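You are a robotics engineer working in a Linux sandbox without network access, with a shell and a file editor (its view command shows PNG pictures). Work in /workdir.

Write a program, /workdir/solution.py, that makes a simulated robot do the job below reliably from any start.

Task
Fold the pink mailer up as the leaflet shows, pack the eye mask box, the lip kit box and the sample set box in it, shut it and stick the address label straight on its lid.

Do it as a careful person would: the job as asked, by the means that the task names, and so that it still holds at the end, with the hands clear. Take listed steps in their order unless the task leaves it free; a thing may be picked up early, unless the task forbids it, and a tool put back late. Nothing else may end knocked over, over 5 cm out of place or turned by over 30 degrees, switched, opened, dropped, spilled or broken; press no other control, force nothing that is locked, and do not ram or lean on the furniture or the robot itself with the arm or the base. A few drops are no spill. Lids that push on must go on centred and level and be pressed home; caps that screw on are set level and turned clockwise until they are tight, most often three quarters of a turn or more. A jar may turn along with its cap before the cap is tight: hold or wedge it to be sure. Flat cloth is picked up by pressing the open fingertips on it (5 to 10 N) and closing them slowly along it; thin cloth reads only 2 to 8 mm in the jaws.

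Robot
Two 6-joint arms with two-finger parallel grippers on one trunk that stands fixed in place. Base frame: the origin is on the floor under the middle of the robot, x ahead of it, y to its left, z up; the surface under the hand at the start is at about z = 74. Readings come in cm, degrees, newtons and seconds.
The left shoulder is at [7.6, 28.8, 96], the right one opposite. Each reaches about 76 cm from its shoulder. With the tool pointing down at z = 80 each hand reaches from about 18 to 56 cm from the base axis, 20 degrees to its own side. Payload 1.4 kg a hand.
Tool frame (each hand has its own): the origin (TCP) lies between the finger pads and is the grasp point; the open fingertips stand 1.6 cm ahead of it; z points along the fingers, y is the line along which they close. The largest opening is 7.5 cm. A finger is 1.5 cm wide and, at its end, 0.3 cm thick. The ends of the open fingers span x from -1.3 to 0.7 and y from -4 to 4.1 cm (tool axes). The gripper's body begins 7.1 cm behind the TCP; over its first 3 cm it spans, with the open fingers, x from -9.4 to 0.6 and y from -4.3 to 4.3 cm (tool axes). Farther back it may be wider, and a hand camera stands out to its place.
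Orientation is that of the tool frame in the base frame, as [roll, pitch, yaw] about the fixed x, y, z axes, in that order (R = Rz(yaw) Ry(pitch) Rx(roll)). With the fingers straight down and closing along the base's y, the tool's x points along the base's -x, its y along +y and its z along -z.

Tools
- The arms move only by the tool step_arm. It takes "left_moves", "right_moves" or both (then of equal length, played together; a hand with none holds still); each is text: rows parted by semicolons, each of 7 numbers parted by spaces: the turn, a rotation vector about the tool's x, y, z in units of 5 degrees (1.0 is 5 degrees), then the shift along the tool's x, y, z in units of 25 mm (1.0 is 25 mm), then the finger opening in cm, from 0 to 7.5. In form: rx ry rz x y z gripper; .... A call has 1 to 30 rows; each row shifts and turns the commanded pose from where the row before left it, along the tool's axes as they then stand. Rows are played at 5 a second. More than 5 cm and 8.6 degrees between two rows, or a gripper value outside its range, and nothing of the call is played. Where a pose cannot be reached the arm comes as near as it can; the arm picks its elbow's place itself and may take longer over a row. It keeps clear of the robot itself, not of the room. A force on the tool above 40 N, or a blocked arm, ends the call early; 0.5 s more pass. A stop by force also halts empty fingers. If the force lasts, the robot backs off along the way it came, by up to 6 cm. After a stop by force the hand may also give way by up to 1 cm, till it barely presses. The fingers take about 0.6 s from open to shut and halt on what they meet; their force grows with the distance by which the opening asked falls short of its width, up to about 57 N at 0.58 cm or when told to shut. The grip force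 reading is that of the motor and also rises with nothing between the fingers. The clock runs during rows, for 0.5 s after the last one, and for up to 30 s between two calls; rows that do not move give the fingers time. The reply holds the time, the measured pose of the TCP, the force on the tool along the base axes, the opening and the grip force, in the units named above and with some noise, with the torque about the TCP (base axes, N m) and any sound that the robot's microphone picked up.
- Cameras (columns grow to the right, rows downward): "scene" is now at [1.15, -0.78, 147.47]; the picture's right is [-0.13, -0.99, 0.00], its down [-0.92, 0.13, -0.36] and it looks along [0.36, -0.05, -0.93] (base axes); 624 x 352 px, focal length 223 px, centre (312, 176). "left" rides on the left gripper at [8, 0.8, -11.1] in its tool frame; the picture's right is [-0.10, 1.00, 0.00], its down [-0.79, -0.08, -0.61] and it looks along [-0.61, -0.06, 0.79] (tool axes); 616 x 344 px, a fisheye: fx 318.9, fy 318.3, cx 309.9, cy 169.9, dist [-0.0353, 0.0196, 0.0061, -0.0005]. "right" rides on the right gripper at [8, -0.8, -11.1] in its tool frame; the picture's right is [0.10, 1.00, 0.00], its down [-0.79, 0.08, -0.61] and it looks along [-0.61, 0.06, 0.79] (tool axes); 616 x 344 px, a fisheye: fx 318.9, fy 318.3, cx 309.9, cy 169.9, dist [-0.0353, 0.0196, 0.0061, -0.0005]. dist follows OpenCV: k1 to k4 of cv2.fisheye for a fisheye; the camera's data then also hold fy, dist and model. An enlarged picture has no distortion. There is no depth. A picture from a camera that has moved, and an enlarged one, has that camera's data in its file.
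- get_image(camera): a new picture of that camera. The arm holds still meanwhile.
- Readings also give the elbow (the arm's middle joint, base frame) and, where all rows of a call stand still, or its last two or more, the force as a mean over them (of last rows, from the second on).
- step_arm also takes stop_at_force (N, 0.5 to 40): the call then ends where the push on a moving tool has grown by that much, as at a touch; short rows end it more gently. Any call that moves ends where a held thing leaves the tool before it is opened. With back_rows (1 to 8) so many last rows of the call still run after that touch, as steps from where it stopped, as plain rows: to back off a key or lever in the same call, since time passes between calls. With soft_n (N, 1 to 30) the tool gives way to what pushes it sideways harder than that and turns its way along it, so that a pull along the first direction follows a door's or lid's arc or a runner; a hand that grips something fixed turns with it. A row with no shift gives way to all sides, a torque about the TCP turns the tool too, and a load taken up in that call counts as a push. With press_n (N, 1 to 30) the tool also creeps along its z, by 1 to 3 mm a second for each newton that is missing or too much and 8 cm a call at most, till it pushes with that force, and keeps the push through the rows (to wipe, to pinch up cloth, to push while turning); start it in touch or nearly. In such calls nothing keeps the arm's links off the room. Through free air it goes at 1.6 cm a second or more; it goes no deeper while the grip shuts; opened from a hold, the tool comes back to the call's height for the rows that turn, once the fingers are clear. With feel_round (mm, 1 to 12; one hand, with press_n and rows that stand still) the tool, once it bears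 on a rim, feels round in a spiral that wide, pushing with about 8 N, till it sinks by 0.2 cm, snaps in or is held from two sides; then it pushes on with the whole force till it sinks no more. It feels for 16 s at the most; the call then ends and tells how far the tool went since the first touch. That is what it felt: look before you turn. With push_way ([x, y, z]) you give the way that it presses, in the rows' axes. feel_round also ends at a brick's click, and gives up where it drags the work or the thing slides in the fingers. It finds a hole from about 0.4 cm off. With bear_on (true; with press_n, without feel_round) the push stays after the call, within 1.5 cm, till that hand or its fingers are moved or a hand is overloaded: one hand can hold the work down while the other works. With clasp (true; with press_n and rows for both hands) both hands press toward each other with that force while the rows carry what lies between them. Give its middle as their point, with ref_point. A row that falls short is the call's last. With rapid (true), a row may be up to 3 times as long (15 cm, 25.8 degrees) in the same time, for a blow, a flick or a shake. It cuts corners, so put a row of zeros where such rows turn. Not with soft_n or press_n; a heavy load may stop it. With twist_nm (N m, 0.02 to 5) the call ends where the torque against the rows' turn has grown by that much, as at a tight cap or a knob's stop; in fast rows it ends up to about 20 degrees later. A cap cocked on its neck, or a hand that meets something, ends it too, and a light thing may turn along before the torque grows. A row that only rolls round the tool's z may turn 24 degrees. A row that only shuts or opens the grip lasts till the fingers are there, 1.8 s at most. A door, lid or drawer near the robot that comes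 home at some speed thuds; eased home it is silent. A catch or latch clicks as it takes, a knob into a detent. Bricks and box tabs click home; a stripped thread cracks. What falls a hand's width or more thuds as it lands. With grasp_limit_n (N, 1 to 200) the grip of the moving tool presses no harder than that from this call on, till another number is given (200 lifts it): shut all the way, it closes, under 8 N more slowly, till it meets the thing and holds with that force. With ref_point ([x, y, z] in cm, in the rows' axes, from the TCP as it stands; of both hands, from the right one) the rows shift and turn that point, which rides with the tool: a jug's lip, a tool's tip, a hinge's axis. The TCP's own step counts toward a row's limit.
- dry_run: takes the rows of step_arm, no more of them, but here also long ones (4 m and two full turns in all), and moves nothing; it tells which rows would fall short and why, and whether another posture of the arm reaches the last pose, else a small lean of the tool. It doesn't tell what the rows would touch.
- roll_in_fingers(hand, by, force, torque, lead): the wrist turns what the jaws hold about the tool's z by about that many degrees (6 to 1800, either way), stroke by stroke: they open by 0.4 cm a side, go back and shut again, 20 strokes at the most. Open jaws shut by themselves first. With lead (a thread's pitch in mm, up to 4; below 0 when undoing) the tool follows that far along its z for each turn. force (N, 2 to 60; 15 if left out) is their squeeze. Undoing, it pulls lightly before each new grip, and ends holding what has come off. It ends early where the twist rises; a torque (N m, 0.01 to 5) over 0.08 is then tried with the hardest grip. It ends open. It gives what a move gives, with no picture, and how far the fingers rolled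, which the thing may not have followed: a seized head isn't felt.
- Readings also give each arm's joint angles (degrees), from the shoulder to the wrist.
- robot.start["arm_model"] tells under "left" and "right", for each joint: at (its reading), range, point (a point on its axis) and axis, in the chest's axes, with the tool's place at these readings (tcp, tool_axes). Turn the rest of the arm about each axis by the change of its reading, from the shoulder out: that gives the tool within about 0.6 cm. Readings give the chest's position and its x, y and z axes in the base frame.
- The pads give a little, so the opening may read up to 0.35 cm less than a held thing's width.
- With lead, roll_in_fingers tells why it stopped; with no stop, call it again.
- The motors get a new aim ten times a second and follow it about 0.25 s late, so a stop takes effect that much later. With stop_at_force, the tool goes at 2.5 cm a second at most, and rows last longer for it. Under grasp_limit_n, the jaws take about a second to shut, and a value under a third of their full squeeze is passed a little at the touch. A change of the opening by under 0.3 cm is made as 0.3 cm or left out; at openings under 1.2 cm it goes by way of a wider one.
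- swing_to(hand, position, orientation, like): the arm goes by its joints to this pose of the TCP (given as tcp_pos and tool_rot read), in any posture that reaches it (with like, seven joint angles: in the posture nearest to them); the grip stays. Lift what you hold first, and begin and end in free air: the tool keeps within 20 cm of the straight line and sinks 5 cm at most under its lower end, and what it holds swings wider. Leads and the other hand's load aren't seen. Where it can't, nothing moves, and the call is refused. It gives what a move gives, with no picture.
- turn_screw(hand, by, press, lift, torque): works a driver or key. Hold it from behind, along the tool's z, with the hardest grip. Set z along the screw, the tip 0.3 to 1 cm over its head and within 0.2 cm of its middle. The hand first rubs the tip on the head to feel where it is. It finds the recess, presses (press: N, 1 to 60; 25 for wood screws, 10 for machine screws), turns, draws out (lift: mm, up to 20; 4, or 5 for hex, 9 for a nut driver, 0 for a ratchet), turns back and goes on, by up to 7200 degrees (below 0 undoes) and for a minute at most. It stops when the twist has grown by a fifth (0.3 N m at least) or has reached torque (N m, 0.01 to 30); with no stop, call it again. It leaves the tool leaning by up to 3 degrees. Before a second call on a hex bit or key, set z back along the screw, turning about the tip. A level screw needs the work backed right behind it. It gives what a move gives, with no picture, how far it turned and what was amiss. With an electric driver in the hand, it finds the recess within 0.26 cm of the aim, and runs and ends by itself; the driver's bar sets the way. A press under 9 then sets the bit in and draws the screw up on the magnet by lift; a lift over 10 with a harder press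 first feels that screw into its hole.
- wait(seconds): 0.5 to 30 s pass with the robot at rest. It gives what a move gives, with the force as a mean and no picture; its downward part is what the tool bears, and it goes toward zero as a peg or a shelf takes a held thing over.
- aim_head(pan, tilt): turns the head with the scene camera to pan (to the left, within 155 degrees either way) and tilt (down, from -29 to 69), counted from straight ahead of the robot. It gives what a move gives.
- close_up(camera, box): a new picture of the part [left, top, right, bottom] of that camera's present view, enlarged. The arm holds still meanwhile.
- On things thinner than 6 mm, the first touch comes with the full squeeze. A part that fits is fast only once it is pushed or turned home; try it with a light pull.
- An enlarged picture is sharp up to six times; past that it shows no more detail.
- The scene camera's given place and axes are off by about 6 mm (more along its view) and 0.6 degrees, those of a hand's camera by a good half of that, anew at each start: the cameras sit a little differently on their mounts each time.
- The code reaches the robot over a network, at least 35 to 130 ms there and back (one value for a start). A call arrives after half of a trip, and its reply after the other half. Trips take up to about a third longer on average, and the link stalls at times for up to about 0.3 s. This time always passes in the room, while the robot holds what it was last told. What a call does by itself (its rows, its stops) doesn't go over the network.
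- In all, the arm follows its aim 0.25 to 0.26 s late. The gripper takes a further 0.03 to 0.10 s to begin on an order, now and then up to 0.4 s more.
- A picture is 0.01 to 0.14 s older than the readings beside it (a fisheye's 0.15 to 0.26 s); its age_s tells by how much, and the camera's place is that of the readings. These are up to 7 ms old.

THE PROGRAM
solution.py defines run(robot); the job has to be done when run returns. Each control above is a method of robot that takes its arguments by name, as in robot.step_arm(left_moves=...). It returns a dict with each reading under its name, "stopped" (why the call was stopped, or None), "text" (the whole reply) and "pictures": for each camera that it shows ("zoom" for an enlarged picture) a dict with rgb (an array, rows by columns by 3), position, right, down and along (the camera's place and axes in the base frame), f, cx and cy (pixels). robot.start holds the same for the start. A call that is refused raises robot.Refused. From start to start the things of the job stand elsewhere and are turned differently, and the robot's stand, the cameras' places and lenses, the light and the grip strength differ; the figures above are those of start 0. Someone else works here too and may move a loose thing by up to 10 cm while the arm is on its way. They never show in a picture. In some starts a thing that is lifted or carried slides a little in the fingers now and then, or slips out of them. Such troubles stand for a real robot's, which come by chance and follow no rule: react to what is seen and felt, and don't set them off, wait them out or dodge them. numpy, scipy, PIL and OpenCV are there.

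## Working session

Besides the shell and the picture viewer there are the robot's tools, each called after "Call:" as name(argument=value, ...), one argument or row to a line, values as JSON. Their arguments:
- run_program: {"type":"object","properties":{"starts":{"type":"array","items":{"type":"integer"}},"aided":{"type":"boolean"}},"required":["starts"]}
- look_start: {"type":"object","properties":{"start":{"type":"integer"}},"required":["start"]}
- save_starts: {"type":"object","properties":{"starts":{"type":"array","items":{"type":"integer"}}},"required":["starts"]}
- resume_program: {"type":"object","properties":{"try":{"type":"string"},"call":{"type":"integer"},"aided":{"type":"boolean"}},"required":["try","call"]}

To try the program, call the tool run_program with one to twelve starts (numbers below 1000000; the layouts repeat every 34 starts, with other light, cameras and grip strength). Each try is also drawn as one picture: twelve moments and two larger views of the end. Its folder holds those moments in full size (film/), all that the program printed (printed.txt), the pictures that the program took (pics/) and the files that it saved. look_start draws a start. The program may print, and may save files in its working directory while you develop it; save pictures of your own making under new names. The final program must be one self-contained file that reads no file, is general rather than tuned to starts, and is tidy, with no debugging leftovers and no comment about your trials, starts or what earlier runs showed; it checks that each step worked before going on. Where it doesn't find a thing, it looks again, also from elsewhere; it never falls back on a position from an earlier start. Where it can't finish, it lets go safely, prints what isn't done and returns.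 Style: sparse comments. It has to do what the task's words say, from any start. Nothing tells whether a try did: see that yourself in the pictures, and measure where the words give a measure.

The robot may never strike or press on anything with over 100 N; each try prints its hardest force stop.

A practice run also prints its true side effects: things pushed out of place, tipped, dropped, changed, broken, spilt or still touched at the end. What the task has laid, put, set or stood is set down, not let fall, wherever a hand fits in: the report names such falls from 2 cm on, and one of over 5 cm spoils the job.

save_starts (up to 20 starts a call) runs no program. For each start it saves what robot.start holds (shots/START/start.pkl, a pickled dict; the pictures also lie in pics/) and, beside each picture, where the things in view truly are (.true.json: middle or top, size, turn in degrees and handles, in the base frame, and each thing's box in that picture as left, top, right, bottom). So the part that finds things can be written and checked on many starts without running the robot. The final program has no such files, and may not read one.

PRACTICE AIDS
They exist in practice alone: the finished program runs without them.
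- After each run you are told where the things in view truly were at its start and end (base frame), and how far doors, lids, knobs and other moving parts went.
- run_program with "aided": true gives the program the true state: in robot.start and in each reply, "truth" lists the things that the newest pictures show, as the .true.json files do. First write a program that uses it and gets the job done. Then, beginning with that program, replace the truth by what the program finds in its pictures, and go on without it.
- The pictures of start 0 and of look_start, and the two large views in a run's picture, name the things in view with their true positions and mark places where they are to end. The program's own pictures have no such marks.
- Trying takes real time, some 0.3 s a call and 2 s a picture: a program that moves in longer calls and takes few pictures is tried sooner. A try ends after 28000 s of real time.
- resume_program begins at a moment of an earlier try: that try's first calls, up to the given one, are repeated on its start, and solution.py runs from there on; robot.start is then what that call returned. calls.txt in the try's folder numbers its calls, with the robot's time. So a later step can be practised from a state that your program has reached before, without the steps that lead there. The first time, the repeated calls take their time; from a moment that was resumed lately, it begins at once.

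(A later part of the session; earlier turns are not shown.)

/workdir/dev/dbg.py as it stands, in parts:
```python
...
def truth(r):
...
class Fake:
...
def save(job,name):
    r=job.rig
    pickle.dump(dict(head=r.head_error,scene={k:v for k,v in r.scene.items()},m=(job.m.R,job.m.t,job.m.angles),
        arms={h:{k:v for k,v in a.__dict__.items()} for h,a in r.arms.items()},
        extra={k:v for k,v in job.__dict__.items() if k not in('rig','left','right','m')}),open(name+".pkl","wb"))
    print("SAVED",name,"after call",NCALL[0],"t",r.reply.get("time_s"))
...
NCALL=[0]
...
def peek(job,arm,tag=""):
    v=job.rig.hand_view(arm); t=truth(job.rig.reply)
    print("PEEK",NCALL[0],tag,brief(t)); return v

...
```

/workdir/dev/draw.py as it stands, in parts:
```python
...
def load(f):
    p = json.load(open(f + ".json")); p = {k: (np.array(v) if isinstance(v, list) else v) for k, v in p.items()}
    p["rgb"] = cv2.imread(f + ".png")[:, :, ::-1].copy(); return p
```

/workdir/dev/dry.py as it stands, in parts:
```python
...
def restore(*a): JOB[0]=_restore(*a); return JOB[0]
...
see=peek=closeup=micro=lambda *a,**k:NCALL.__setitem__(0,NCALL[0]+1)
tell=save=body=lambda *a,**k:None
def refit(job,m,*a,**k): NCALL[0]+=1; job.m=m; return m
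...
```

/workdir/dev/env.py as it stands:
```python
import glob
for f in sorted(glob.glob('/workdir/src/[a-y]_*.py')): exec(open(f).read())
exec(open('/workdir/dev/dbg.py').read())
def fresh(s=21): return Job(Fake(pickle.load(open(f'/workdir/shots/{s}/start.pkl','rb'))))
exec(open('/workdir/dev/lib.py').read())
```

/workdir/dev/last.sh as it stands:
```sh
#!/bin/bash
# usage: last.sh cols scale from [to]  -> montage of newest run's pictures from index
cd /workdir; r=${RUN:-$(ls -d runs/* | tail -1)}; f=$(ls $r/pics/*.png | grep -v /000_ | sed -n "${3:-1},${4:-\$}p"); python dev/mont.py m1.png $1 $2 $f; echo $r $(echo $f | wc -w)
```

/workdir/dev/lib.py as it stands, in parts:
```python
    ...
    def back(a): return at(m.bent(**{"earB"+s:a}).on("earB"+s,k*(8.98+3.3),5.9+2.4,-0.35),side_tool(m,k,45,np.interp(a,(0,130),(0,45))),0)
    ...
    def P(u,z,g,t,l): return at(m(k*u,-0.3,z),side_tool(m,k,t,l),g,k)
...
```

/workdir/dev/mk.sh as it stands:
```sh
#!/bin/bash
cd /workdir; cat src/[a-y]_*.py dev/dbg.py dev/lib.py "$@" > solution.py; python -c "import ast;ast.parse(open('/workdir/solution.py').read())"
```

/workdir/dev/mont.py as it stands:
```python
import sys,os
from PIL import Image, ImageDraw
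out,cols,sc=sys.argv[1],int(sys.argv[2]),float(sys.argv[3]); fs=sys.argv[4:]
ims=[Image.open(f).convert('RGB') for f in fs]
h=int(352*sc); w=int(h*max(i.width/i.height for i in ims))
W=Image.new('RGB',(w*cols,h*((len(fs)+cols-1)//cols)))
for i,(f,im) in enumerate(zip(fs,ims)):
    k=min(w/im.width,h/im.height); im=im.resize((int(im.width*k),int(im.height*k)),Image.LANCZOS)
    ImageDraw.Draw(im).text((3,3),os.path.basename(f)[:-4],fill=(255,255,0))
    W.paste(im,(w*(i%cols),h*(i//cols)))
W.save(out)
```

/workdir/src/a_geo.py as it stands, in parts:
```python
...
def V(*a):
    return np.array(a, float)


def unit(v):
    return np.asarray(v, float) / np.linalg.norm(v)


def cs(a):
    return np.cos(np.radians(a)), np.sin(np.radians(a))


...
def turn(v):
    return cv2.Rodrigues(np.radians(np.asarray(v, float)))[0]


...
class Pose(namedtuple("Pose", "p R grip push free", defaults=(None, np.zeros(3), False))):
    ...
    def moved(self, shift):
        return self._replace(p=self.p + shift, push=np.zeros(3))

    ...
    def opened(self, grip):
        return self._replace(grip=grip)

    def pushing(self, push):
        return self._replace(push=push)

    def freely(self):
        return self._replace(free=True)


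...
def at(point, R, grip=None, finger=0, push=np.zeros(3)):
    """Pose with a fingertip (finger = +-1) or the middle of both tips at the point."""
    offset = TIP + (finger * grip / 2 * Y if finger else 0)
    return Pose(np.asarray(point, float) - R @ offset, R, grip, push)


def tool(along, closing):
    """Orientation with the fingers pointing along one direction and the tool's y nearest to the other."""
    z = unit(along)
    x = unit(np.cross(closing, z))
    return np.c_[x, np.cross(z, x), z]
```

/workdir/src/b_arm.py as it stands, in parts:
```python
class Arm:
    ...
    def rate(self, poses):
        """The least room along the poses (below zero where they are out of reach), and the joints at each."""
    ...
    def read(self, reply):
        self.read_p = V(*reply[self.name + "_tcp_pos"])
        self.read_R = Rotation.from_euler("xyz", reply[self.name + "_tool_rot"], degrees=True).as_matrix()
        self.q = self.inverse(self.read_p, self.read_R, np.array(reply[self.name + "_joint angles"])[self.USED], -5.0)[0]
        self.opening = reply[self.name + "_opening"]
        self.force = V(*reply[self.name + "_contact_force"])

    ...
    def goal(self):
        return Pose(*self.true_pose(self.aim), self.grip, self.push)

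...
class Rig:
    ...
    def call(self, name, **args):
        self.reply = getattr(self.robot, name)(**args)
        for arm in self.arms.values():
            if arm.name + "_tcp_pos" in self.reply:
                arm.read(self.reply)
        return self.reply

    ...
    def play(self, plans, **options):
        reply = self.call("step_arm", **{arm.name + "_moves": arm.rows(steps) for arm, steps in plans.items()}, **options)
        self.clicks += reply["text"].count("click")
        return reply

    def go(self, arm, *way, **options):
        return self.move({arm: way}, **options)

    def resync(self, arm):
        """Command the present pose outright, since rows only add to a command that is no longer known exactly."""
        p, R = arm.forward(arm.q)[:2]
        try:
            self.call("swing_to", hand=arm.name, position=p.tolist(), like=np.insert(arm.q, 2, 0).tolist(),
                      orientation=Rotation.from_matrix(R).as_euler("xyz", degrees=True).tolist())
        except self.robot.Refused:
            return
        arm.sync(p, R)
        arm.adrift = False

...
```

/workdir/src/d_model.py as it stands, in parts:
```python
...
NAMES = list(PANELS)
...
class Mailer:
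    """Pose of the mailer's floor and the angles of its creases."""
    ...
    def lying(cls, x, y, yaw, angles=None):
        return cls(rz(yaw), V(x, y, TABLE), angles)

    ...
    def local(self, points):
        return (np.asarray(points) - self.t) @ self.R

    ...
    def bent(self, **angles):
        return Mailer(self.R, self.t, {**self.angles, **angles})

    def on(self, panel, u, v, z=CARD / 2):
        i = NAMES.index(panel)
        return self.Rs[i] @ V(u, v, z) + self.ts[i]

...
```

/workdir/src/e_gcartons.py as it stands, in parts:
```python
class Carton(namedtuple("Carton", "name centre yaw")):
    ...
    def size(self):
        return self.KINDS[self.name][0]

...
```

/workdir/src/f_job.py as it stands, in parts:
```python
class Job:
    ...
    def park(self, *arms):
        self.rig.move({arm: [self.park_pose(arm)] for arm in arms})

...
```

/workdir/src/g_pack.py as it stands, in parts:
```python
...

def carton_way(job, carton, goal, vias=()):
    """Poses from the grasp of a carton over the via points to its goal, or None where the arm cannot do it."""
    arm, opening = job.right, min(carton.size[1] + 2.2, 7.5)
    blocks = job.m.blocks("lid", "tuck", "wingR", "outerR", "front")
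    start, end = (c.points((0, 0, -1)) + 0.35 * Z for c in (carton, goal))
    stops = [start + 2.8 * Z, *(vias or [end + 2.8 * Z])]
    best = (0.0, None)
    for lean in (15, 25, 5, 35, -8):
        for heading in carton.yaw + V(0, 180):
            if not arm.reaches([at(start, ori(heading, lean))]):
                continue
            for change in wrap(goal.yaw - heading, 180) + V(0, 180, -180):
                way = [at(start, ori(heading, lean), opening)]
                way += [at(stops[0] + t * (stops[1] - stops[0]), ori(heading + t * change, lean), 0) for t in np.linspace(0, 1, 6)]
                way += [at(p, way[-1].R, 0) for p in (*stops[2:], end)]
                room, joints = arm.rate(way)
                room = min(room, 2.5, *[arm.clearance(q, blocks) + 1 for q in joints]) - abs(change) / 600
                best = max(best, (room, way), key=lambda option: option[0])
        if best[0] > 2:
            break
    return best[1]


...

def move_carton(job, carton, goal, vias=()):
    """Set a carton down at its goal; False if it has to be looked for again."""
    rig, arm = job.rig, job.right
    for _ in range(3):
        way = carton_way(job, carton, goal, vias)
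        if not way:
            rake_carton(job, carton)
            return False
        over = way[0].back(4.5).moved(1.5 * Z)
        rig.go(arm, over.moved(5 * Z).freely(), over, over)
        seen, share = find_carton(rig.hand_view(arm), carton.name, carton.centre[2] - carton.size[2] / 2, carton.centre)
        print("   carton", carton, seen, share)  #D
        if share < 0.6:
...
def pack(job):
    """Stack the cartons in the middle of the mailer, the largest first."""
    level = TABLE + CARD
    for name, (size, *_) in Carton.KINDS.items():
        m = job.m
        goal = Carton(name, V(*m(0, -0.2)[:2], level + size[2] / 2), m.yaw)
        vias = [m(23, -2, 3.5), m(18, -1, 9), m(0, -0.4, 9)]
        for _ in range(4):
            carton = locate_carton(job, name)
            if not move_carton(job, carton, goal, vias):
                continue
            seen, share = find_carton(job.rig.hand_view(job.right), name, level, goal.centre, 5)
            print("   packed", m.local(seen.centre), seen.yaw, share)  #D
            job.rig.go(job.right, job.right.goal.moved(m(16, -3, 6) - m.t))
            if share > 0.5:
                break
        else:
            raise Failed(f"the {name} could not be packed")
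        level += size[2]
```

```bash
cd /workdir && python - <<'E'
import re
s=open('src/g_pack.py').read()
s=s.replace('''def carton_way(job, carton, goal, vias=()):''','''def carton_way(job, carton, goal, vias=(), cant=np.eye(3)):''')
s=s.replace('''way += [at(p, way[-1].R, 0) for p in (*stops[2:], end)]''','''way += [at(p, cant @ way[-1].R, 0) for p in (*stops[2:], end)]''')
s=s.replace('''def move_carton(job, carton, goal, vias=()):''','''def move_carton(job, carton, goal, *route):''')
s=s.replace("carton_way(job, carton, goal, vias)","carton_way(job, carton, goal, *route)")
s=s.replace('''V(*m(0, -0.2)[:2], level + size[2] / 2), m.yaw)''','''V(*m(0, 0.3)[:2], level + size[2] / 2 + 0.3), m.yaw)''')
s=s.replace("vias = [m(23, -2, 3.5), m(18, -1, 9), m(0, -0.4, 9)]","vias = [m(23, -2, 3.5), m(18, -1, 9), m(0, -0.2, 9)]")
s=s.replace("if not move_carton(job, carton, goal, vias):","if not move_carton(job, carton, goal, vias, turn(6 * m.R[:, 0])):")
open('src/g_pack.py','w').write(s)
E
cat > dev/e.py <<'E'
def run(robot):
    job=restore(robot,"/workdir/runs/068_start4/formed.pkl"); NCALL[0]=208; rig=job.rig; m=job.m
    pack(job)
    job.park(job.right)
    m=refit(job,m,dict(lid=2,wingL=4,wingR=6,tuck=2)); save(job,"packed")
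E
dev/mk.sh dev/e.py && python dev/dry.py
```

```text
   carton Carton(name='eye mask box', centre=array([ 46.  , -43.1 ,  74.85]), yaw=-52) Carton(name='eye mask box', centre=array([ 46. , -43.1,  74.9]), yaw=-52) 1.0
   held 4.65 5.2 0
   held 4.65 5.2 0
   held 4.65 5.2 0
   packed [46.48  8.28  1.12] -52 1.0
   carton Carton(name='lip kit box', centre=array([ 29.1 , -38.5 ,  74.85]), yaw=-45) Carton(name='lip kit box', centre=array([ 29.1 , -38.5 ,  74.85]), yaw=-45) 1.0
   held 4.65 4.2 0
   held 4.65 4.2 0
   held 4.65 4.2 0
   packed [42.24 -8.71  2.72] -45 1.0
   carton Carton(name='sample set box', centre=array([ 51.3 , -26.4 ,  74.85]), yaw=76) Carton(name='sample set box', centre=array([ 51.3 , -26.4 ,  74.85]), yaw=76) 1.0
   held 4.65 4.6 0
   held 4.65 4.6 0
   held 4.65 4.6 0
   packed [29.68 13.23  4.43] 76 1.0
dry ok 248
```

Call:
resume_program(
  try="068_start4",
  call=208,
  aided=true,
)

```text
start 4: the program ran to its end; ended at 564 s after 40 calls; force stops 0; side effects: none; picture: runs/069_start4/film.png
truly, at the start (base frame, cm): pink mailer middle [36.6, -5.0, 74.1], turned -91.0 degrees; eye mask box middle [46.0, -43.1, 74.8], turned -52.0 degrees; pink mailer inside top [37.0, -5.0, 74.3], turned -91.0 degrees; lip kit box middle [29.1, -38.5, 74.8], turned -45.0 degrees; sample set box middle [51.3, -26.4, 74.8], turned 76.0 degrees; address label middle [39.3, 32.5, 81.5], turned -111.0 degrees; pink mailer right inner wall middle [36.3, -24.4, 74.1], turned to 0.0 degrees (shut 90.0, open 0.0); label feeder middle [42.6, 31.2, 77.7], turned -111.0 degrees; pink mailer right wall top middle [36.4, -21.0, 74.1], turned to 0.0 degrees (shut 90.0, open 0.0); pink mailer right front ear middle [27.5, -16.5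, 74.1], turned to -0.0 degrees (shut 90.0, open 0.0); pink mailer right outer wall middle [36.4, -17.5, 74.1], turned to -0.0 degrees (shut 90.0, open 0.0); pink mailer right back ear middle [45.4, -16.8, 74.1], turned to 0.0 degrees (shut 90.0, open 0.0); pink mailer front wall middle [27.6, -4.9, 74.1], turned to 0.0 degrees (shut 90.0, open 0.0); pink mailer left inner wall middle [37.0, 14.4, 74.1], turned to 0.0 degrees (shut 90.0, open 0.0); mailer leaflet middle [63.4, 36.2, 87.3], turned -90.0 degrees; pink mailer left wall top middle [36.9, 11.0, 74.1], turned to 0.0 degrees (shut 90.0, open 0.0)
truly, at the end (base frame, cm): pink mailer middle [39.5, 4.1, 74.1], turned -91.0 degrees; eye mask box middle [39.6, 4.3, 75.1], turned 90.0 degrees; pink mailer inside top [39.9, 4.1, 74.3], turned -91.0 degrees; lip kit box middle [39.6, 4.2, 76.7], turned 89.0 degrees; sample set box middle [39.5, 3.8, 78.4], turned 90.0 degrees; address label middle [39.3, 32.5, 81.5], turned -111.0 degrees; label feeder middle [42.6, 31.2, 77.7], turned -111.0 degrees; pink mailer left lid wing middle [46.0, 14.5, 86.3], turned to -1.3 degrees (shut 90.0, open 0.0); pink mailer left wall top middle [39.7, 13.1, 80.5], turned to 87.0 degrees (shut 90.0, open 0.0); pink mailer left front ear middle [36.4, 13.2, 77.2], turned to 89.5 degrees (shut 90.0, open 0.0); pink mailer left outer wall middle [39.7, 13.4, 77.3], turned to 89.6 degrees (shut 90.0, open 0.0); pink mailer left inner wall middle [39.7, 12.7, 77.4], turned to 92.4 degrees (shut 90.0, open 0.0); pink mailer left back ear middle [43.0, 13.0, 77.2], turned to 89.5 degrees (shut 90.0, open 0.0); mailer leaflet middle [63.4, 36.2, 87.3], turned -90.0 degrees; pink mailer right lid wing middle [45.8, -6.6, 86.2], turned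 to -9.8 degrees (shut 90.0, open 0.0); pink mailer right wall top middle [39.2, -4.9, 80.5], turned to 87.3 degrees (shut 90.0, open 0.0)
truly, parts that move: pink mailer right inner wall turns from 90 (shut) to 0 (open) degrees: 0 at the start, 0 to 92 on the way, 92 at the end; pink mailer right wall top turns from 90 (shut) to 0 (open) degrees: 0 at the start, 0 to 87.3 on the way, 87.3 at the end; pink mailer right front ear turns from 90 (shut) to 0 (open) degrees: -0 at the start, -0 to 89.5 on the way, 89.5 at the end; pink mailer right outer wall turns from 90 (shut) to 0 (open) degrees: -0 at the start, -0 to 89.6 on the way, 89.6 at the end; pink mailer right back ear turns from 90 (shut) to 0 (open) degrees: 0 at the start, 0 to 0 on the way, 0 at the end; pink mailer front wall turns from 90 (shut) to 0 (open) degrees: 0 at the start, 0 to 89.2 on the way, 89.2 at the end; pink mailer left inner wall turns from 90 (shut) to 0 (open) degrees: 0 at the start, 0 to 95.4 on the way, 92.4 at the end; pink mailer left wall top turns from 90 (shut) to 0 (open) degrees: 0 at the start, 0 to 87 on the way, 87 at the end
   carton Carton(name='eye mask box', centre=array([ 45.09, -43.45,  74.8 ]), yaw=np.float64(127.3920880210291)) Carton(name='eye mask box', centre=array([ 45.19, -43.62,  74.8 ]), yaw=np.float64(126.62017277000785)) 0.6045627376425855
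   held 5.12 5.2 11.3
   held 5.12 5.2 10.3
   held 5.12 5.2 10.2
   packed [-0.29 -0.08  1.1 ] 90.45774268434283 0.7537878787878788
   carton Carton(name='lip kit box', centre=array([ 28.18, -38.87,  74.85]), yaw=np.float64(134.44614953004123)) Carton(name='lip kit box', centre=array([ 28.36, -39.18,  74.85]), yaw=np.float64(134.58378951944337)) 0.9629629629629629
   held 4.12 4.2 10.9
   held 4.12 4.2 10.5
   held 4.12 4.2 10.1
   packed [-0.5   0.09  2.75] 89.95408506831527 0.9652439024390244
   carton Carton(name='sample set box', centre=array([ 50.3 , -26.76,  74.85]), yaw=np.float64(76.63042050627539)) Carton(name='sample set box', centre=array([ 50.41, -26.8 ,  74.85]), yaw=np.float64(76.0304060691781)) 0.9942196531791907
   held 4.52 4.6 9.5
   held 4.52 4.6 10.1
   held 4.52 4.6 10.0
   packed [-0.33 -0.21  4.45] 89.61512628855712 0.9943502824858758
SEE 248  M=([39.5,4.1,74.1],-91.0,0) earFL=89.5 front~=90 innerL=92.4 outerL=89.6 topL=87.0 topR=87.3 wingR=-9.8
   FIT [38.72  3.59 74.01] -91.4 tilt 0 {'lid': (0, 0.5), 'wingL': (1, 1.5), 'wingR': (-7, 1.6), 'tuck': (1, 1.3)} 0.78 164
SAVED packed after call 248 t None
```

```bash
cd /workdir && cat >> dev/lib.py <<'E'
def lid_pose(m,k,s,depth,lean,grip,off=0.0):
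    """fingers in the lid's plane, from its side k, leaning to its crease"""
    R=m.Rs[NAMES.index("lid")]; c,sn=cs(lean)
    return at(m.on("lid",k*(8.18-depth),12.19+s,0.15+off),tool(R@V(-k*c,-sn,0),k*R[:,2]),grip)
E
cat > dev/t.py <<'E'
exec(open('dev/env.py').read())
job=restore(Fake(pickle.load(open('shots/4/start.pkl','rb'))),"runs/069_start4/packed.pkl"); m=job.m
for x,y,yaw in ((38.7,3.5,-91),(36,0,-90),(42,0,-90),(38,-6,-90)):
  m=Mailer.lying(x,y,yaw,job.m.angles)
  print("box",x,y)
  for k,arm in ((1,job.right),(-1,job.left)):
    for lean in (15,30,45):
      row=[]
      for phi in (0,25,50,68):
        p=lid_pose(m.bent(lid=phi),k,7,2,lean,0); room,(q,)=arm.rate([p]); row.append(f"{room:5.1f} {q.round().astype(int)}")
      print("  ",k,lean,*row,"cam",m.local(p.p+p.R@V(8,0,-11)).round())
E
python dev/t.py | sed 's/np.float64//g'
```

```text
box 38.7 3.5
   1 15   5.2 [ 14  33 113 -15  18 -37]   7.1 [ 17  26 134 -44  25 -47]   3.0 [ 21  35 149 -79  32 -60] -14.2 [ 24  51 152 -95  36 -71] cam [20.  4.  7.]
   1 30   9.6 [ 18  31 101  16  31 -50]  10.8 [ 23  18 131 -21  42 -54]   5.7 [ 29  23 152 -64  53 -63] -11.6 [ 34  44 157 -95  61 -72] cam [21.  0.  9.]
   1 45  14.4 [ 23  33  89  34  45 -54]  14.4 [ 30  15 124  -5  59 -54]   7.3 [ 39  16 149 -49  75 -61]  -3.8 [ 45  38 157 -90  86 -70] cam [21. -3. 11.]
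   -1 15   4.5 [  5  36 102  27  16 -68]   5.3 [  6  24 130 -15  18 -68]   5.4 [  7  30 150 -62  21 -71]  -9.1 [  8  49 154 -93  23 -76] cam [-20.   4.   7.]
   -1 30   9.6 [  9  33  97  37  31 -68]  10.4 [ 11  16 130  -5  36 -68]   6.6 [ 14  19 155 -55  42 -71] -10.9 [ 16  45 163 -93  46 -76] cam [-21.   0.   9.]
   -1 45  14.0 [ 14  32  90  46  46 -66]  14.3 [ 18  11 128   4  54 -64]   6.3 [ 24  11 156 -46  65 -67]  -9.5 [ 29  39 166 -93  72 -73] cam [-21.  -3.  11.]
box 36 0
   1 15   4.1 [ 10  28 118  -4  14 -49]   6.0 [ 13  21 141 -39  20 -54]   2.4 [ 16  32 157 -81  26 -64] -18.6 [ 18  52 162 -95  29 -73] cam [20.  4.  7.]
   1 30   8.9 [ 14  26 108  20  29 -58]  10.7 [ 19  12 138 -19  38 -59]   4.4 [ 25  19 160 -66  48 -66] -18.4 [ 29  47 168 -95  55 -73] cam [21.  0.  9.]
   1 45  14.0 [ 20  26  99  34  44 -59]  14.0 [ 26   8 133  -4  56 -58]   5.4 [ 35  10 159 -52  72 -63] -12.5 [ 42  40 167 -95  82 -71] cam [21. -3. 11.]
   -1 15   5.5 [ 10  29 117  -2  18 -46]   6.5 [ 13  21 140 -37  24 -52]   3.1 [ 16  32 156 -79  30 -62] -16.5 [ 18  52 161 -93  34 -71] cam [-20.   4.   7.]
   -1 30  10.3 [ 15  26 108  22  33 -56]  10.4 [ 19  12 138 -16  42 -57]   4.5 [ 25  19 160 -64  52 -63] -16.2 [ 29  47 167 -93  59 -71] cam [-21.   0.   9.]
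   -1 45  15.4 [ 20  27  98  36  48 -57]  14.2 [ 26   8 132  -2  60 -56]   5.6 [ 35  10 158 -49  76 -61] -10.4 [ 42  40 167 -93  86 -69] cam [-21.  -3.  11.]
box 42 0
   1 15   3.8 [  8  39  99   8  13 -53]   5.4 [ 10  29 125 -29  18 -58]   6.4 [ 12  35 143 -68  23 -66]  -9.2 [ 14  49 147 -95  26 -74] cam [20.  4.  7.]
   1 30   8.7 [ 12  37  89  31  28 -62]  10.8 [ 15  22 123 -11  35 -63]   8.3 [ 19  24 147 -57  43 -68]  -8.0 [ 22  43 154 -95  48 -75] cam [21.  0.  9.]
   1 45  13.7 [ 17  39  79  44  43 -63]  14.4 [ 22  18 119   1  53 -62]   9.0 [ 28  17 147 -46  65 -67]  -2.5 [ 33  38 156 -89  73 -74] cam [21. -3. 11.]
   -1 15   5.2 [  9  39  98  11  18 -51]   6.5 [ 11  30 125 -26  22 -55]   5.5 [ 13  35 142 -65  27 -64]  -7.3 [ 14  49 146 -93  30 -72] cam [-20.   4.   7.]
   -1 30  10.1 [ 12  38  88  33  32 -59]  10.4 [ 16  22 123  -9  39 -61]   8.3 [ 20  25 146 -54  47 -66]  -5.8 [ 22  43 153 -92  52 -73] cam [-21.   0.   9.]
   -1 45  13.9 [ 17  39  78  46  47 -60]  14.3 [ 22  19 118   3  57 -60]   9.1 [ 28  18 146 -44  69 -64]  -0.3 [ 33  38 156 -87  77 -72] cam [-21.  -3.  11.]
box 38 -6
   1 15   2.9 [  1  35 103  35  11 -80]   3.3 [  1  22 132  -7  12 -79]   3.7 [  2  27 153 -57  13 -80] -10.6 [  2  48 158 -95  14 -82] cam [20.  4.  7.]
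   1 30   8.0 [  5  30 100  39  26 -75]   9.2 [  7  13 133  -3  30 -74]   5.3 [  9  16 159 -55  34 -76] -14.8 [ 11  46 167 -95  37 -80] cam [21.  0.  9.]
   1 45  13.2 [ 10  29  95  45  42 -71]  14.3 [ 14   8 132   3  48 -70]   4.7 [ 20   7 161 -48  58 -72] -15.2 [ 24  41 172 -95  65 -77] cam [21. -3. 11.]
   -1 15   7.2 [ 18  34 112 -17  24 -30]   6.6 [ 22  28 133 -45  32 -42]   3.6 [ 26  36 147 -77  40 -56] -11.6 [ 29  51 150 -93  44 -68] cam [-20.   4.   7.]
   -1 30  11.4 [ 22  32 100  15  36 -45]  10.5 [ 27  20 129 -21  48 -49]   5.7 [ 34  25 149 -62  61 -59]  -8.3 [ 38  44 154 -93  68 -69] cam [-21.   0.   9.]
   -1 45  15.6 [ 26  34  87  35  50 -49]  14.3 [ 34  17 121  -3  65 -50]   7.3 [ 43  18 146 -46  82 -57]  -1.3 [ 49  38 153 -85  93 -67] cam [-21.  -3.  11.]
```

```bash
cd /workdir && cat >> dev/lib.py <<'E'
def hold_lid(job,k):
    arm=job.right if k>0 else job.left; m=job.m; P=lid_pose(m,k,7,1.2,30,5,-0.3)
    job.rig.go(arm,P.back(10).freely(),P); P=lid_pose(m,k,7,1.2,30,0)
    job.rig.go(arm,*[P]*6,grasp_limit_n=20); tell(job,arm,"hold lid")
def fold_wing(job,k):
    rig=job.rig; arm=job.right if k>0 else job.left; m=job.m; wing="wingR" if k>0 else "wingL"
    R=lid_pose(m,k,7,0,30,0).R
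    def tip(a,g,r=3.6): return at(m.bent(**{wing:a}).on(wing,k*(8.18+r),19.0,-0.3),R,g,k)
    rig.go(arm,*[arm.goal.opened(4)]*2,arm.goal.opened(4).back(10),grasp_limit_n=200) if arm.grip==0 else None
    rig.go(arm,tip(-40,7.5).back(6).freely(),tip(-40,7.5)); peek(job,arm,"behind")
    rig.go(arm,*[tip(a,7.5) for a in range(-20,141,20)],tip(155,7.5,4.2),tip(157,2.7,4.2),speed=1.5); peek(job,arm,"over")
    rig.go(arm,*[lid_pose(m,k,6.8,3.8,30,0,0.35)]*6,grasp_limit_n=12); tell(job,arm,"wing"); peek(job,arm,"pinched")
def vee(m,phi,theta,grip=None,r=3.6,u=-3.0,lean=20):
    """the left hand across the tuck's crease"""
    mm=m.bent(lid=phi,tuck=theta); a,b=mm.on("lid",u,23.64-r,0),mm.on("tuck",u,23.64+r,0)
    y=unit(b-a); z=np.cross(m.R[:,0],y); c,s=cs(lean)
    R=tool(c*z+s*m.R[:,0],-y)
    return at(a,R,np.linalg.norm(b-a) if grip is None else grip,1),b
E
cat > dev/e.py <<'E'
def run(robot):
    job=restore(robot,"/workdir/runs/069_start4/packed.pkl"); NCALL[0]=248; rig=job.rig; m=job.m
    L,Rt=job.left,job.right
    hold_lid(job,1); fold_wing(job,-1); fold_wing(job,1); see(job,"both",(0,3,8),22)
    rig.call("wait",seconds=8)
    rig.go(L,*[L.goal.opened(4)]*2,L.goal.opened(4).back(9),L.goal.opened(7.5).back(9).moved(6*Z),grasp_limit_n=200); see(job,"L off",(0,3,8),22)
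    job.m=m=m.bent(wingL=95,wingR=172); save(job,"wings")
    phi=50
    rig.go(Rt,*[lid_pose(m.bent(lid=a),1,6.8,3.8,30,0,0.35) for a in (10,20,30,40,phi)],speed=1.5,spin=5); see(job,"lowered",(0,3,8),22)
    job.m=m=m.bent(lid=phi); V0,_=vee(m,phi,112)
    def tip(a,g=7.5): return at(m.bent(tuck=a).on("tuck",-3,23.64+3.6,-0.15),V0.R,g,-1)
    rig.go(L,tip(-30).back(5).freely(),tip(-30)); peek(job,L)
    job.m=m.bent(tuck=112)
    rig.go(L,*[tip(a) for a in range(-15,106,15)],V0,V0,speed=1.2); peek(job,L); see(job,"vee",(0,0,8),22)
    save(job,"vee")
    rig.go(Rt,*[Rt.goal.opened(2.2)]*2,Rt.goal.opened(2.2).back(9),grasp_limit_n=200); see(job,"R off",(0,0,8),22)
    for a in (56,62,68):
        rig.go(L,vee(m,a,112)[0],speed=0.7); tell(job,L,a,1); peek(job,L,a)
    rig.go(L,*[vee(m,70,112,7.5)[0]]*2,speed=0.7); see(job,"open",(0,0,8),22)
    def top(a): return at(m.bent(lid=a).on("lid",-3,23.64-3.6,0),V0.R,7.5,1)
    rig.go(L,top(76),top(82),top(90),top(90).pushing(-10*Z),speed=0.7); tell(job,L,"press",1); see(job,"pressed",(0,0,6),22)
    rig.go(L,top(90).moved(7*Z)); job.park(L); see(job,"end",(0,0,6),22)
    job.m=m.bent(lid=90,tuck=90); save(job,"shut")
E
dev/mk.sh dev/e.py && python dev/dry.py
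```

```text
  HIT call 253 left lid -0.8 step 11 / 12 sphere 20
  HIT call 253 left tuck -0.8 step 11 / 12 sphere 20
  HIT call 253 left wingL -0.7 step 11 / 12 sphere 20
  HIT call 255 left lid -0.9 step 0 / 6 sphere 20
  HIT call 255 left tuck -0.9 step 0 / 6 sphere 20
  HIT call 255 left wingL -0.7 step 0 / 6 sphere 20
  HIT call 260 right lid -0.2 step 11 / 12 sphere 20
  HIT call 260 right tuck -1.3 step 11 / 12 sphere 20
  HIT call 262 right lid -0.3 step 1 / 6 sphere 20
  HIT call 262 right tuck -1.4 step 1 / 6 sphere 20
  HIT call 266 left lid -0.9 step 0 / 7 sphere 20
  HIT call 266 left tuck -0.9 step 0 / 7 sphere 20
  HIT call 266 left wingL -0.7 step 0 / 7 sphere 20
  HIT call 268 right lid -0.3 step 0 / 11 sphere 20
  HIT call 268 right tuck -1.3 step 0 / 11 sphere 20
  HIT call 275 right lid -0.9 step 1 / 5 sphere 20
  HIT call 275 right tuck -0.8 step 1 / 5 sphere 20
  HIT call 275 right wingR -0.3 step 1 / 5 sphere 20
dry ok 289
```

Call:
resume_program(
  try="069_start4",
  call=248,
  aided=true,
)

```text
start 4: the program ran to its end; ended at 626 s after 41 calls; force stops 0; side effects: none; picture: runs/070_start4/film.png
truly, at the start (base frame, cm): pink mailer middle [36.6, -5.0, 74.1], turned -91.0 degrees; eye mask box middle [46.0, -43.1, 74.8], turned -52.0 degrees; pink mailer inside top [37.0, -5.0, 74.3], turned -91.0 degrees; lip kit box middle [29.1, -38.5, 74.8], turned -45.0 degrees; sample set box middle [51.3, -26.4, 74.8], turned 76.0 degrees; address label middle [39.3, 32.5, 81.5], turned -111.0 degrees; pink mailer right inner wall middle [36.3, -24.4, 74.1], turned to 0.0 degrees (shut 90.0, open 0.0); label feeder middle [42.6, 31.2, 77.7], turned -111.0 degrees; pink mailer right wall top middle [36.4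, -21.0, 74.1], turned to 0.0 degrees (shut 90.0, open 0.0); pink mailer right front ear middle [27.5, -16.5, 74.1], turned to -0.0 degrees (shut 90.0, open 0.0); pink mailer right outer wall middle [36.4, -17.5, 74.1], turned to -0.0 degrees (shut 90.0, open 0.0); pink mailer right back ear middle [45.4, -16.8, 74.1], turned to 0.0 degrees (shut 90.0, open 0.0); pink mailer front wall middle [27.6, -4.9, 74.1], turned to 0.0 degrees (shut 90.0, open 0.0); pink mailer left inner wall middle [37.0, 14.4, 74.1], turned to 0.0 degrees (shut 90.0, open 0.0); mailer leaflet middle [63.4, 36.2, 87.3], turned -90.0 degrees; pink mailer left wall top middle [36.9, 11.0, 74.1], turned to 0.0 degrees (shut 90.0, open 0.0)
truly, at the end (base frame, cm): pink mailer middle [36.0, 4.3, 74.2], turned -97.0 degrees; eye mask box middle [36.0, 4.0, 75.1], turned 86.0 degrees; sample set box middle [36.1, 3.4, 78.4], turned 86.0 degrees; address label middle [39.3, 32.5, 81.5], turned -111.0 degrees; pink mailer right lid wing middle [36.1, -6.3, 84.2], turned to -11.1 degrees (shut 90.0, open 0.0); pink mailer right wall top middle [34.9, -4.7, 80.4], turned to 94.9 degrees (shut 90.0, open 0.0); pink mailer right outer wall middle [34.9, -5.0, 77.3], turned to 89.6 degrees (shut 90.0, open 0.0); pink mailer right inner wall middle [35.0, -4.3, 77.3], turned to 84.4 degrees (shut 90.0, open 0.0); pink mailer lid middle [37.1, 4.2, 83.8], turned to 53.4 degrees (shut 90.0, open 0.0); pink mailer tuck flap middle [30.2, 5.0, 88.7], turned to 1.4 degrees (shut 90.0, open 0.0); pink mailer back wall middle [41.8, 3.6, 77.3], turned to 91.1 degrees (shut 90.0, open 0.0); pink mailer front wall middle [30.1, 5.0, 77.3], turned to 89.5 degrees (shut 90.0, open 0.0); pink mailer left wall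 top middle [37.1, 13.2, 80.4], turned to 95.0 degrees (shut 90.0, open 0.0); pink mailer left lid wing middle [38.5, 14.6, 84.2], turned to -10.2 degrees (shut 90.0, open 0.0); pink mailer left inner wall middle [37.0, 12.9, 77.3], turned to 85.4 degrees (shut 90.0, open 0.0); pink mailer left outer wall middle [37.1, 13.6, 77.3], turned to 89.6 degrees (shut 90.0, open 0.0)
truly, parts that move: pink mailer right inner wall turns from 90 (shut) to 0 (open) degrees: 0 at the start, 0 to 92 on the way, 84.4 at the end; pink mailer right wall top turns from 90 (shut) to 0 (open) degrees: 0 at the start, 0 to 94.9 on the way, 94.9 at the end; pink mailer right front ear turns from 90 (shut) to 0 (open) degrees: -0 at the start, -0 to 89.5 on the way, 89.5 at the end; pink mailer right outer wall turns from 90 (shut) to 0 (open) degrees: -0 at the start, -0 to 89.6 on the way, 89.6 at the end; pink mailer right back ear turns from 90 (shut) to 0 (open) degrees: 0 at the start, 0 to 89.5 on the way, 89.5 at the end; pink mailer front wall turns from 90 (shut) to 0 (open) degrees: 0 at the start, 0 to 89.5 on the way, 89.5 at the end; pink mailer left inner wall turns from 90 (shut) to 0 (open) degrees: 0 at the start, 0 to 95.4 on the way, 85.4 at the end; pink mailer left wall top turns from 90 (shut) to 0 (open) degrees: 0 at the start, 0 to 95 on the way, 95 at the end
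-1.27  0.3 ] open 0.0 grip 38.5
PEEK 263 pinched M=([37.1,3.4,74.1],-99.0,0) back=90.9 earBR=89.5 innerL=92.4 outerL=89.6 topL=87.0 topR=87.3 wingL=9.7
SEE 264 both M=([37.1,3.4,74.1],-99.0,0) back=90.9 earBR=89.5 innerL=92.4 outerL=89.6 topL=87.0 topR=87.3 wingL=9.7
SEE 267 L off M=([36.4,3.4,74.1],-96.0,0) back=91.2 earBR=89.5 innerR=92.0 outerR=89.6 topL=86.9 topR=87.4 wingL=9.6
SAVED wings after call 267 t None
SEE 269 lowered M=([36.4,3.7,74.1],-99.0,0) back=91.2 earBR=89.5 innerR=92.0 lid=42.0 outerR=89.6 topL=89.9 topR=87.4 wingL=5.9
PEEK 271  M=([36.4,3.7,74.1],-99.0,0) back=91.2 earBR=89.5 innerR=92.0 lid=42.0 outerR=89.6 topL=89.9 topR=87.4 wingL=5.1
PEEK 273  M=([39.2,3.0,74.2],-106.0,0) back=91.2 earBR=89.5 innerR=87.9 lid=67.4 outerR=89.5 topL=95.0 topR=91.5 wingL=-10.3 wingR=-14.4
SEE 274 vee M=([39.2,3.0,74.2],-106.0,0) back=91.2 earBR=89.5 earFL=89.5 front=89.5 lid=67.4 outerR=89.5 topL=95.0 topR=91.5 wingL=-10.3 wingR=-14.4
SAVED vee after call 274 t None
SEE 276 R off M=([39.2,2.9,74.2],-106.0,0) earFL=89.5 front=89.5 innerL=85.4 innerR=86.5 lid=67.3 outerR=89.5 topL=95.0 topR=92.8 wingL=-10.2 wingR=-12.7
56 [277] left tip [-2.9  -0.37 11.46] goal [-3.   -0.21 11.13] F [-0.2  0.1  3.8] open 4.29 grip 0.0
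PEEK 278 56 M=([39.2,2.9,74.2],-106.0,0) earFL=89.5 front=89.5 innerL=85.4 lid=73.5 outerL=89.6 outerR=89.5 topL=95.0 topR=94.2 wingL=-14.5 wingR=-15.5
62 [279] left tip [-2.96 -0.81 10.71] goal [-3.   -0.67 10.44] F [0.69 0.62 2.6 ] open 4.29 grip 0.1
PEEK 280 62 M=([39.2,2.9,74.2],-106.0,0) earFL=89.5 front=89.5 innerL=85.4 lid=79.8 outerL=89.6 outerR=89.5 topL=95.0 topR=94.9 wingL=-19.1 wingR=-19.1
68 [281] left tip [-3.   -1.15 10.1 ] goal [-3.   -1.05  9.72] F [-1.19 -0.53  4.2 ] open 4.29 grip 0.1
PEEK 282 68 M=([39.2,2.9,74.2],-107.0,0) earFL=89.5 front=89.5 innerL=85.4 lid=84.8 outerL=89.5 outerR=89.5 topL=95.0 topR=94.9 wingL=-22.6 wingR=-22.6
SEE 284 open M=([38.9,2.7,74.2],-105.0,0) earFL=89.5 front=89.5 innerL=85.4 lid=88.3 outerL=89.5 outerR=89.5 topL=95.0 topR=94.9 wingL=-25.1 wingR=-25.1
press [285] left tip [-2.51 -0.77  8.82] goal [-3.   -1.76  6.81] F [-2.67 -0.57 25.6 ] open 7.42 grip 0.1
SEE 286 pressed M=([37.6,3.0,74.2],-98.0,0) earFL=89.5 front=89.5 innerL=85.4 lid=88.2 outerL=89.5 outerR=89.5 topL=95.0 topR=94.9 wingL=-25.1 wingR=-25.1
SEE 289 end M=([36.0,4.3,74.2],-97.0,0) back=91.1 earBR=89.5 front=89.5 innerR=84.4 lid=53.4 outerR=89.6 topL=95.0 topR=94.9 wingL=-10.2 wingR=-11.1
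SAVED shut after call 289 t None
```

```bash
cd /workdir && head -14 runs/070_start4/printed.txt; dev/last.sh 3 0.62 2 10
```

```text
hold lid [250] right tip [ 6.87  6.24 13.21] goal [ 6.99  6.32 13.42] F [ 0.32 -0.69 -0.8 ] open 1.52 grip 0.0
PEEK 252 behind M=([39.9,4.1,74.2],-92.0,0) back=89.1 earFR=89.5 front~=90 innerR=92.0 outerR=89.6 topL=87.0 topR=87.3 wingR=-2.4
PEEK 254 over M=([38.6,2.9,74.1],-83.0,0) back=90.0 innerL=92.4 innerR=92.0 outerR=89.6 topL=87.0 topR=87.3 wingL=9.7 wingR=7.4
wing [255] left tip [-5.69  6.91 12.86] goal [-4.38  5.97 13.24] F [-3.79 -0.29  0.7 ] open 0.0 grip 0.1
PEEK 256 pinched M=([39.1,3.4,74.2],-88.0,0) back=89.8 innerL=92.4 innerR=92.0 lid=-2.2 outerR=89.6 topL=87.0 topR=87.3 wingL=10.4 wingR=4.2
PEEK 259 behind M=([39.1,2.9,74.1],-89.0,0) back=89.9 innerL=92.4 outerL=89.6 outerR=89.6 topL=87.0 topR=87.3 wingL=9.7
PEEK 261 over M=([37.1,3.4,74.1],-99.0,0) back=90.9 innerL=92.4 innerR=92.0 outerL=89.6 topL=87.0 topR=87.3 wingL=9.7
wing [262] right tip [ 4.34  5.77 13.34] goal [ 4.39  5.97 13.23] F [ 1.13 -1.27  0.3 ] open 0.0 grip 38.5
PEEK 263 pinched M=([37.1,3.4,74.1],-99.0,0) back=90.9 earBR=89.5 innerL=92.4 outerL=89.6 topL=87.0 topR=87.3 wingL=9.7
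SEE 264 both M=([37.1,3.4,74.1],-99.0,0) back=90.9 earBR=89.5 innerL=92.4 outerL=89.6 topL=87.0 topR=87.3 wingL=9.7
SEE 267 L off M=([36.4,3.4,74.1],-96.0,0) back=91.2 earBR=89.5 innerR=92.0 outerR=89.6 topL=86.9 topR=87.4 wingL=9.6
SAVED wings after call 267 t None
SEE 269 lowered M=([36.4,3.7,74.1],-99.0,0) back=91.2 earBR=89.5 innerR=92.0 lid=42.0 outerR=89.6 topL=89.9 topR=87.4 wingL=5.9
PEEK 271  M=([36.4,3.7,74.1],-99.0,0) back=91.2 earBR=89.5 innerR=92.0 lid=42.0 outerR=89.6 topL=89.9 topR=87.4 wingL=5.1
runs/070_start4 9
```

View /workdir/m1.png

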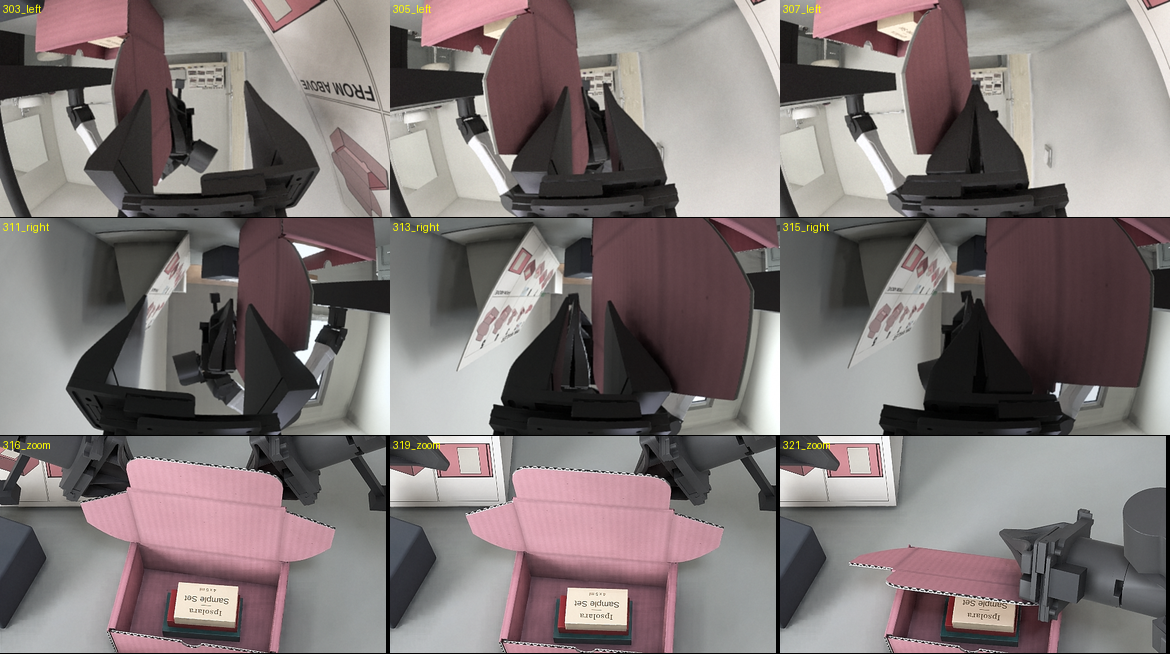

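```bash
cd /workdir && dev/last.sh 2 1.0 2 5; sed -n 1,3p runs/070_start4/calls.txt >/dev/null; grep -n "^2[45][0-9] " runs/070_start4/calls.txt | tail -12
```

```text
runs/070_start4 4
248:248 563.8 s close_up
249:249 569.0 s step_arm
250:250 570.9 s step_arm
251:251 576.2 s step_arm
252:252 576.3 s get_image
253:253 579.3 s step_arm
254:254 579.4 s get_image
255:255 581.8 s step_arm
256:256 581.9 s get_image
257:257 583.7 s step_arm
258:258 585.1 s step_arm
259:259 585.2 s get_image
```

View /workdir/m1.png

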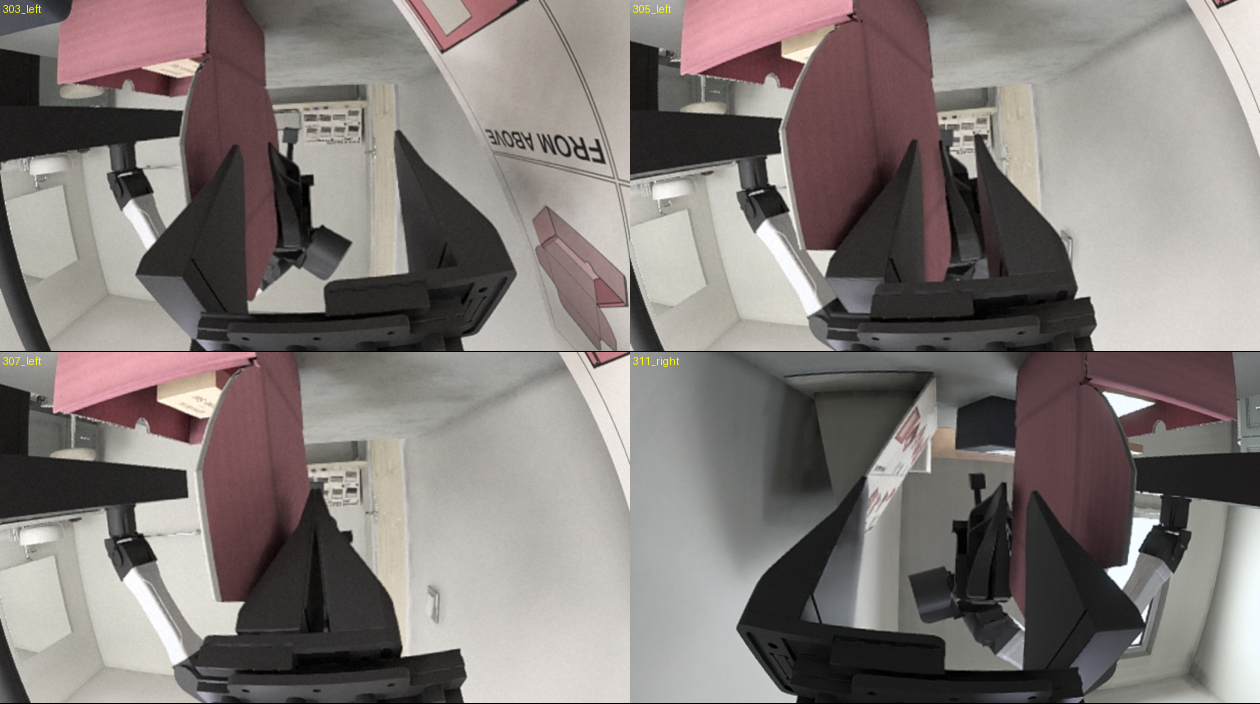

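```bash
cd /workdir && python - <<'E'
s=open('src/b_arm.py').read()
s=s.replace('''    def resync(self, arm):''','''    def grip(self, arm, opening, limit=200):
        """Work the fingers alone and wait for them."""
        self.play({arm: [(arm.aim, opening, arm.push)] * 2}, grasp_limit_n=limit)
        return arm.opening

    def resync(self, arm):''')
open('src/b_arm.py','w').write(s)
s=open('dev/lib.py').read()
s=s.replace('''P=lid_pose(m,k,7,1.2,30,5,-0.3)
    job.rig.go(arm,P.back(10).freely(),P); P=lid_pose(m,k,7,1.2,30,0)
    job.rig.go(arm,*[P]*6,grasp_limit_n=20); tell''','''P=lid_pose(m,k,7,2.6,30,5,-0.3)
    job.rig.go(arm,P.back(11).freely(),P,lid_pose(m,k,7,2.6,30,2.5))
    job.rig.grip(arm,0); tell''')
s=s.replace('''    rig.go(arm,*[lid_pose(m,k,6.8,3.8,30,0,0.35)]*6,grasp_limit_n=12); tell''','''    rig.go(arm,lid_pose(m,k,6.8,3.8,30,1.8,0.35)); rig.grip(arm,0,30); tell''')
open('dev/lib.py','w').write(s)
E
python - <<'E'
s=open('/workdir/dev/e.py').read()
s=s.replace('''    phi=50''','''    if truth(rig.reply).get("wingL",0)<70: return
    phi=50''')
open('/workdir/dev/e.py','w').write(s)
E
dev/mk.sh dev/e.py && python dev/dry.py | grep -v "sphere 20"
```

```text
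dry ok 269
```

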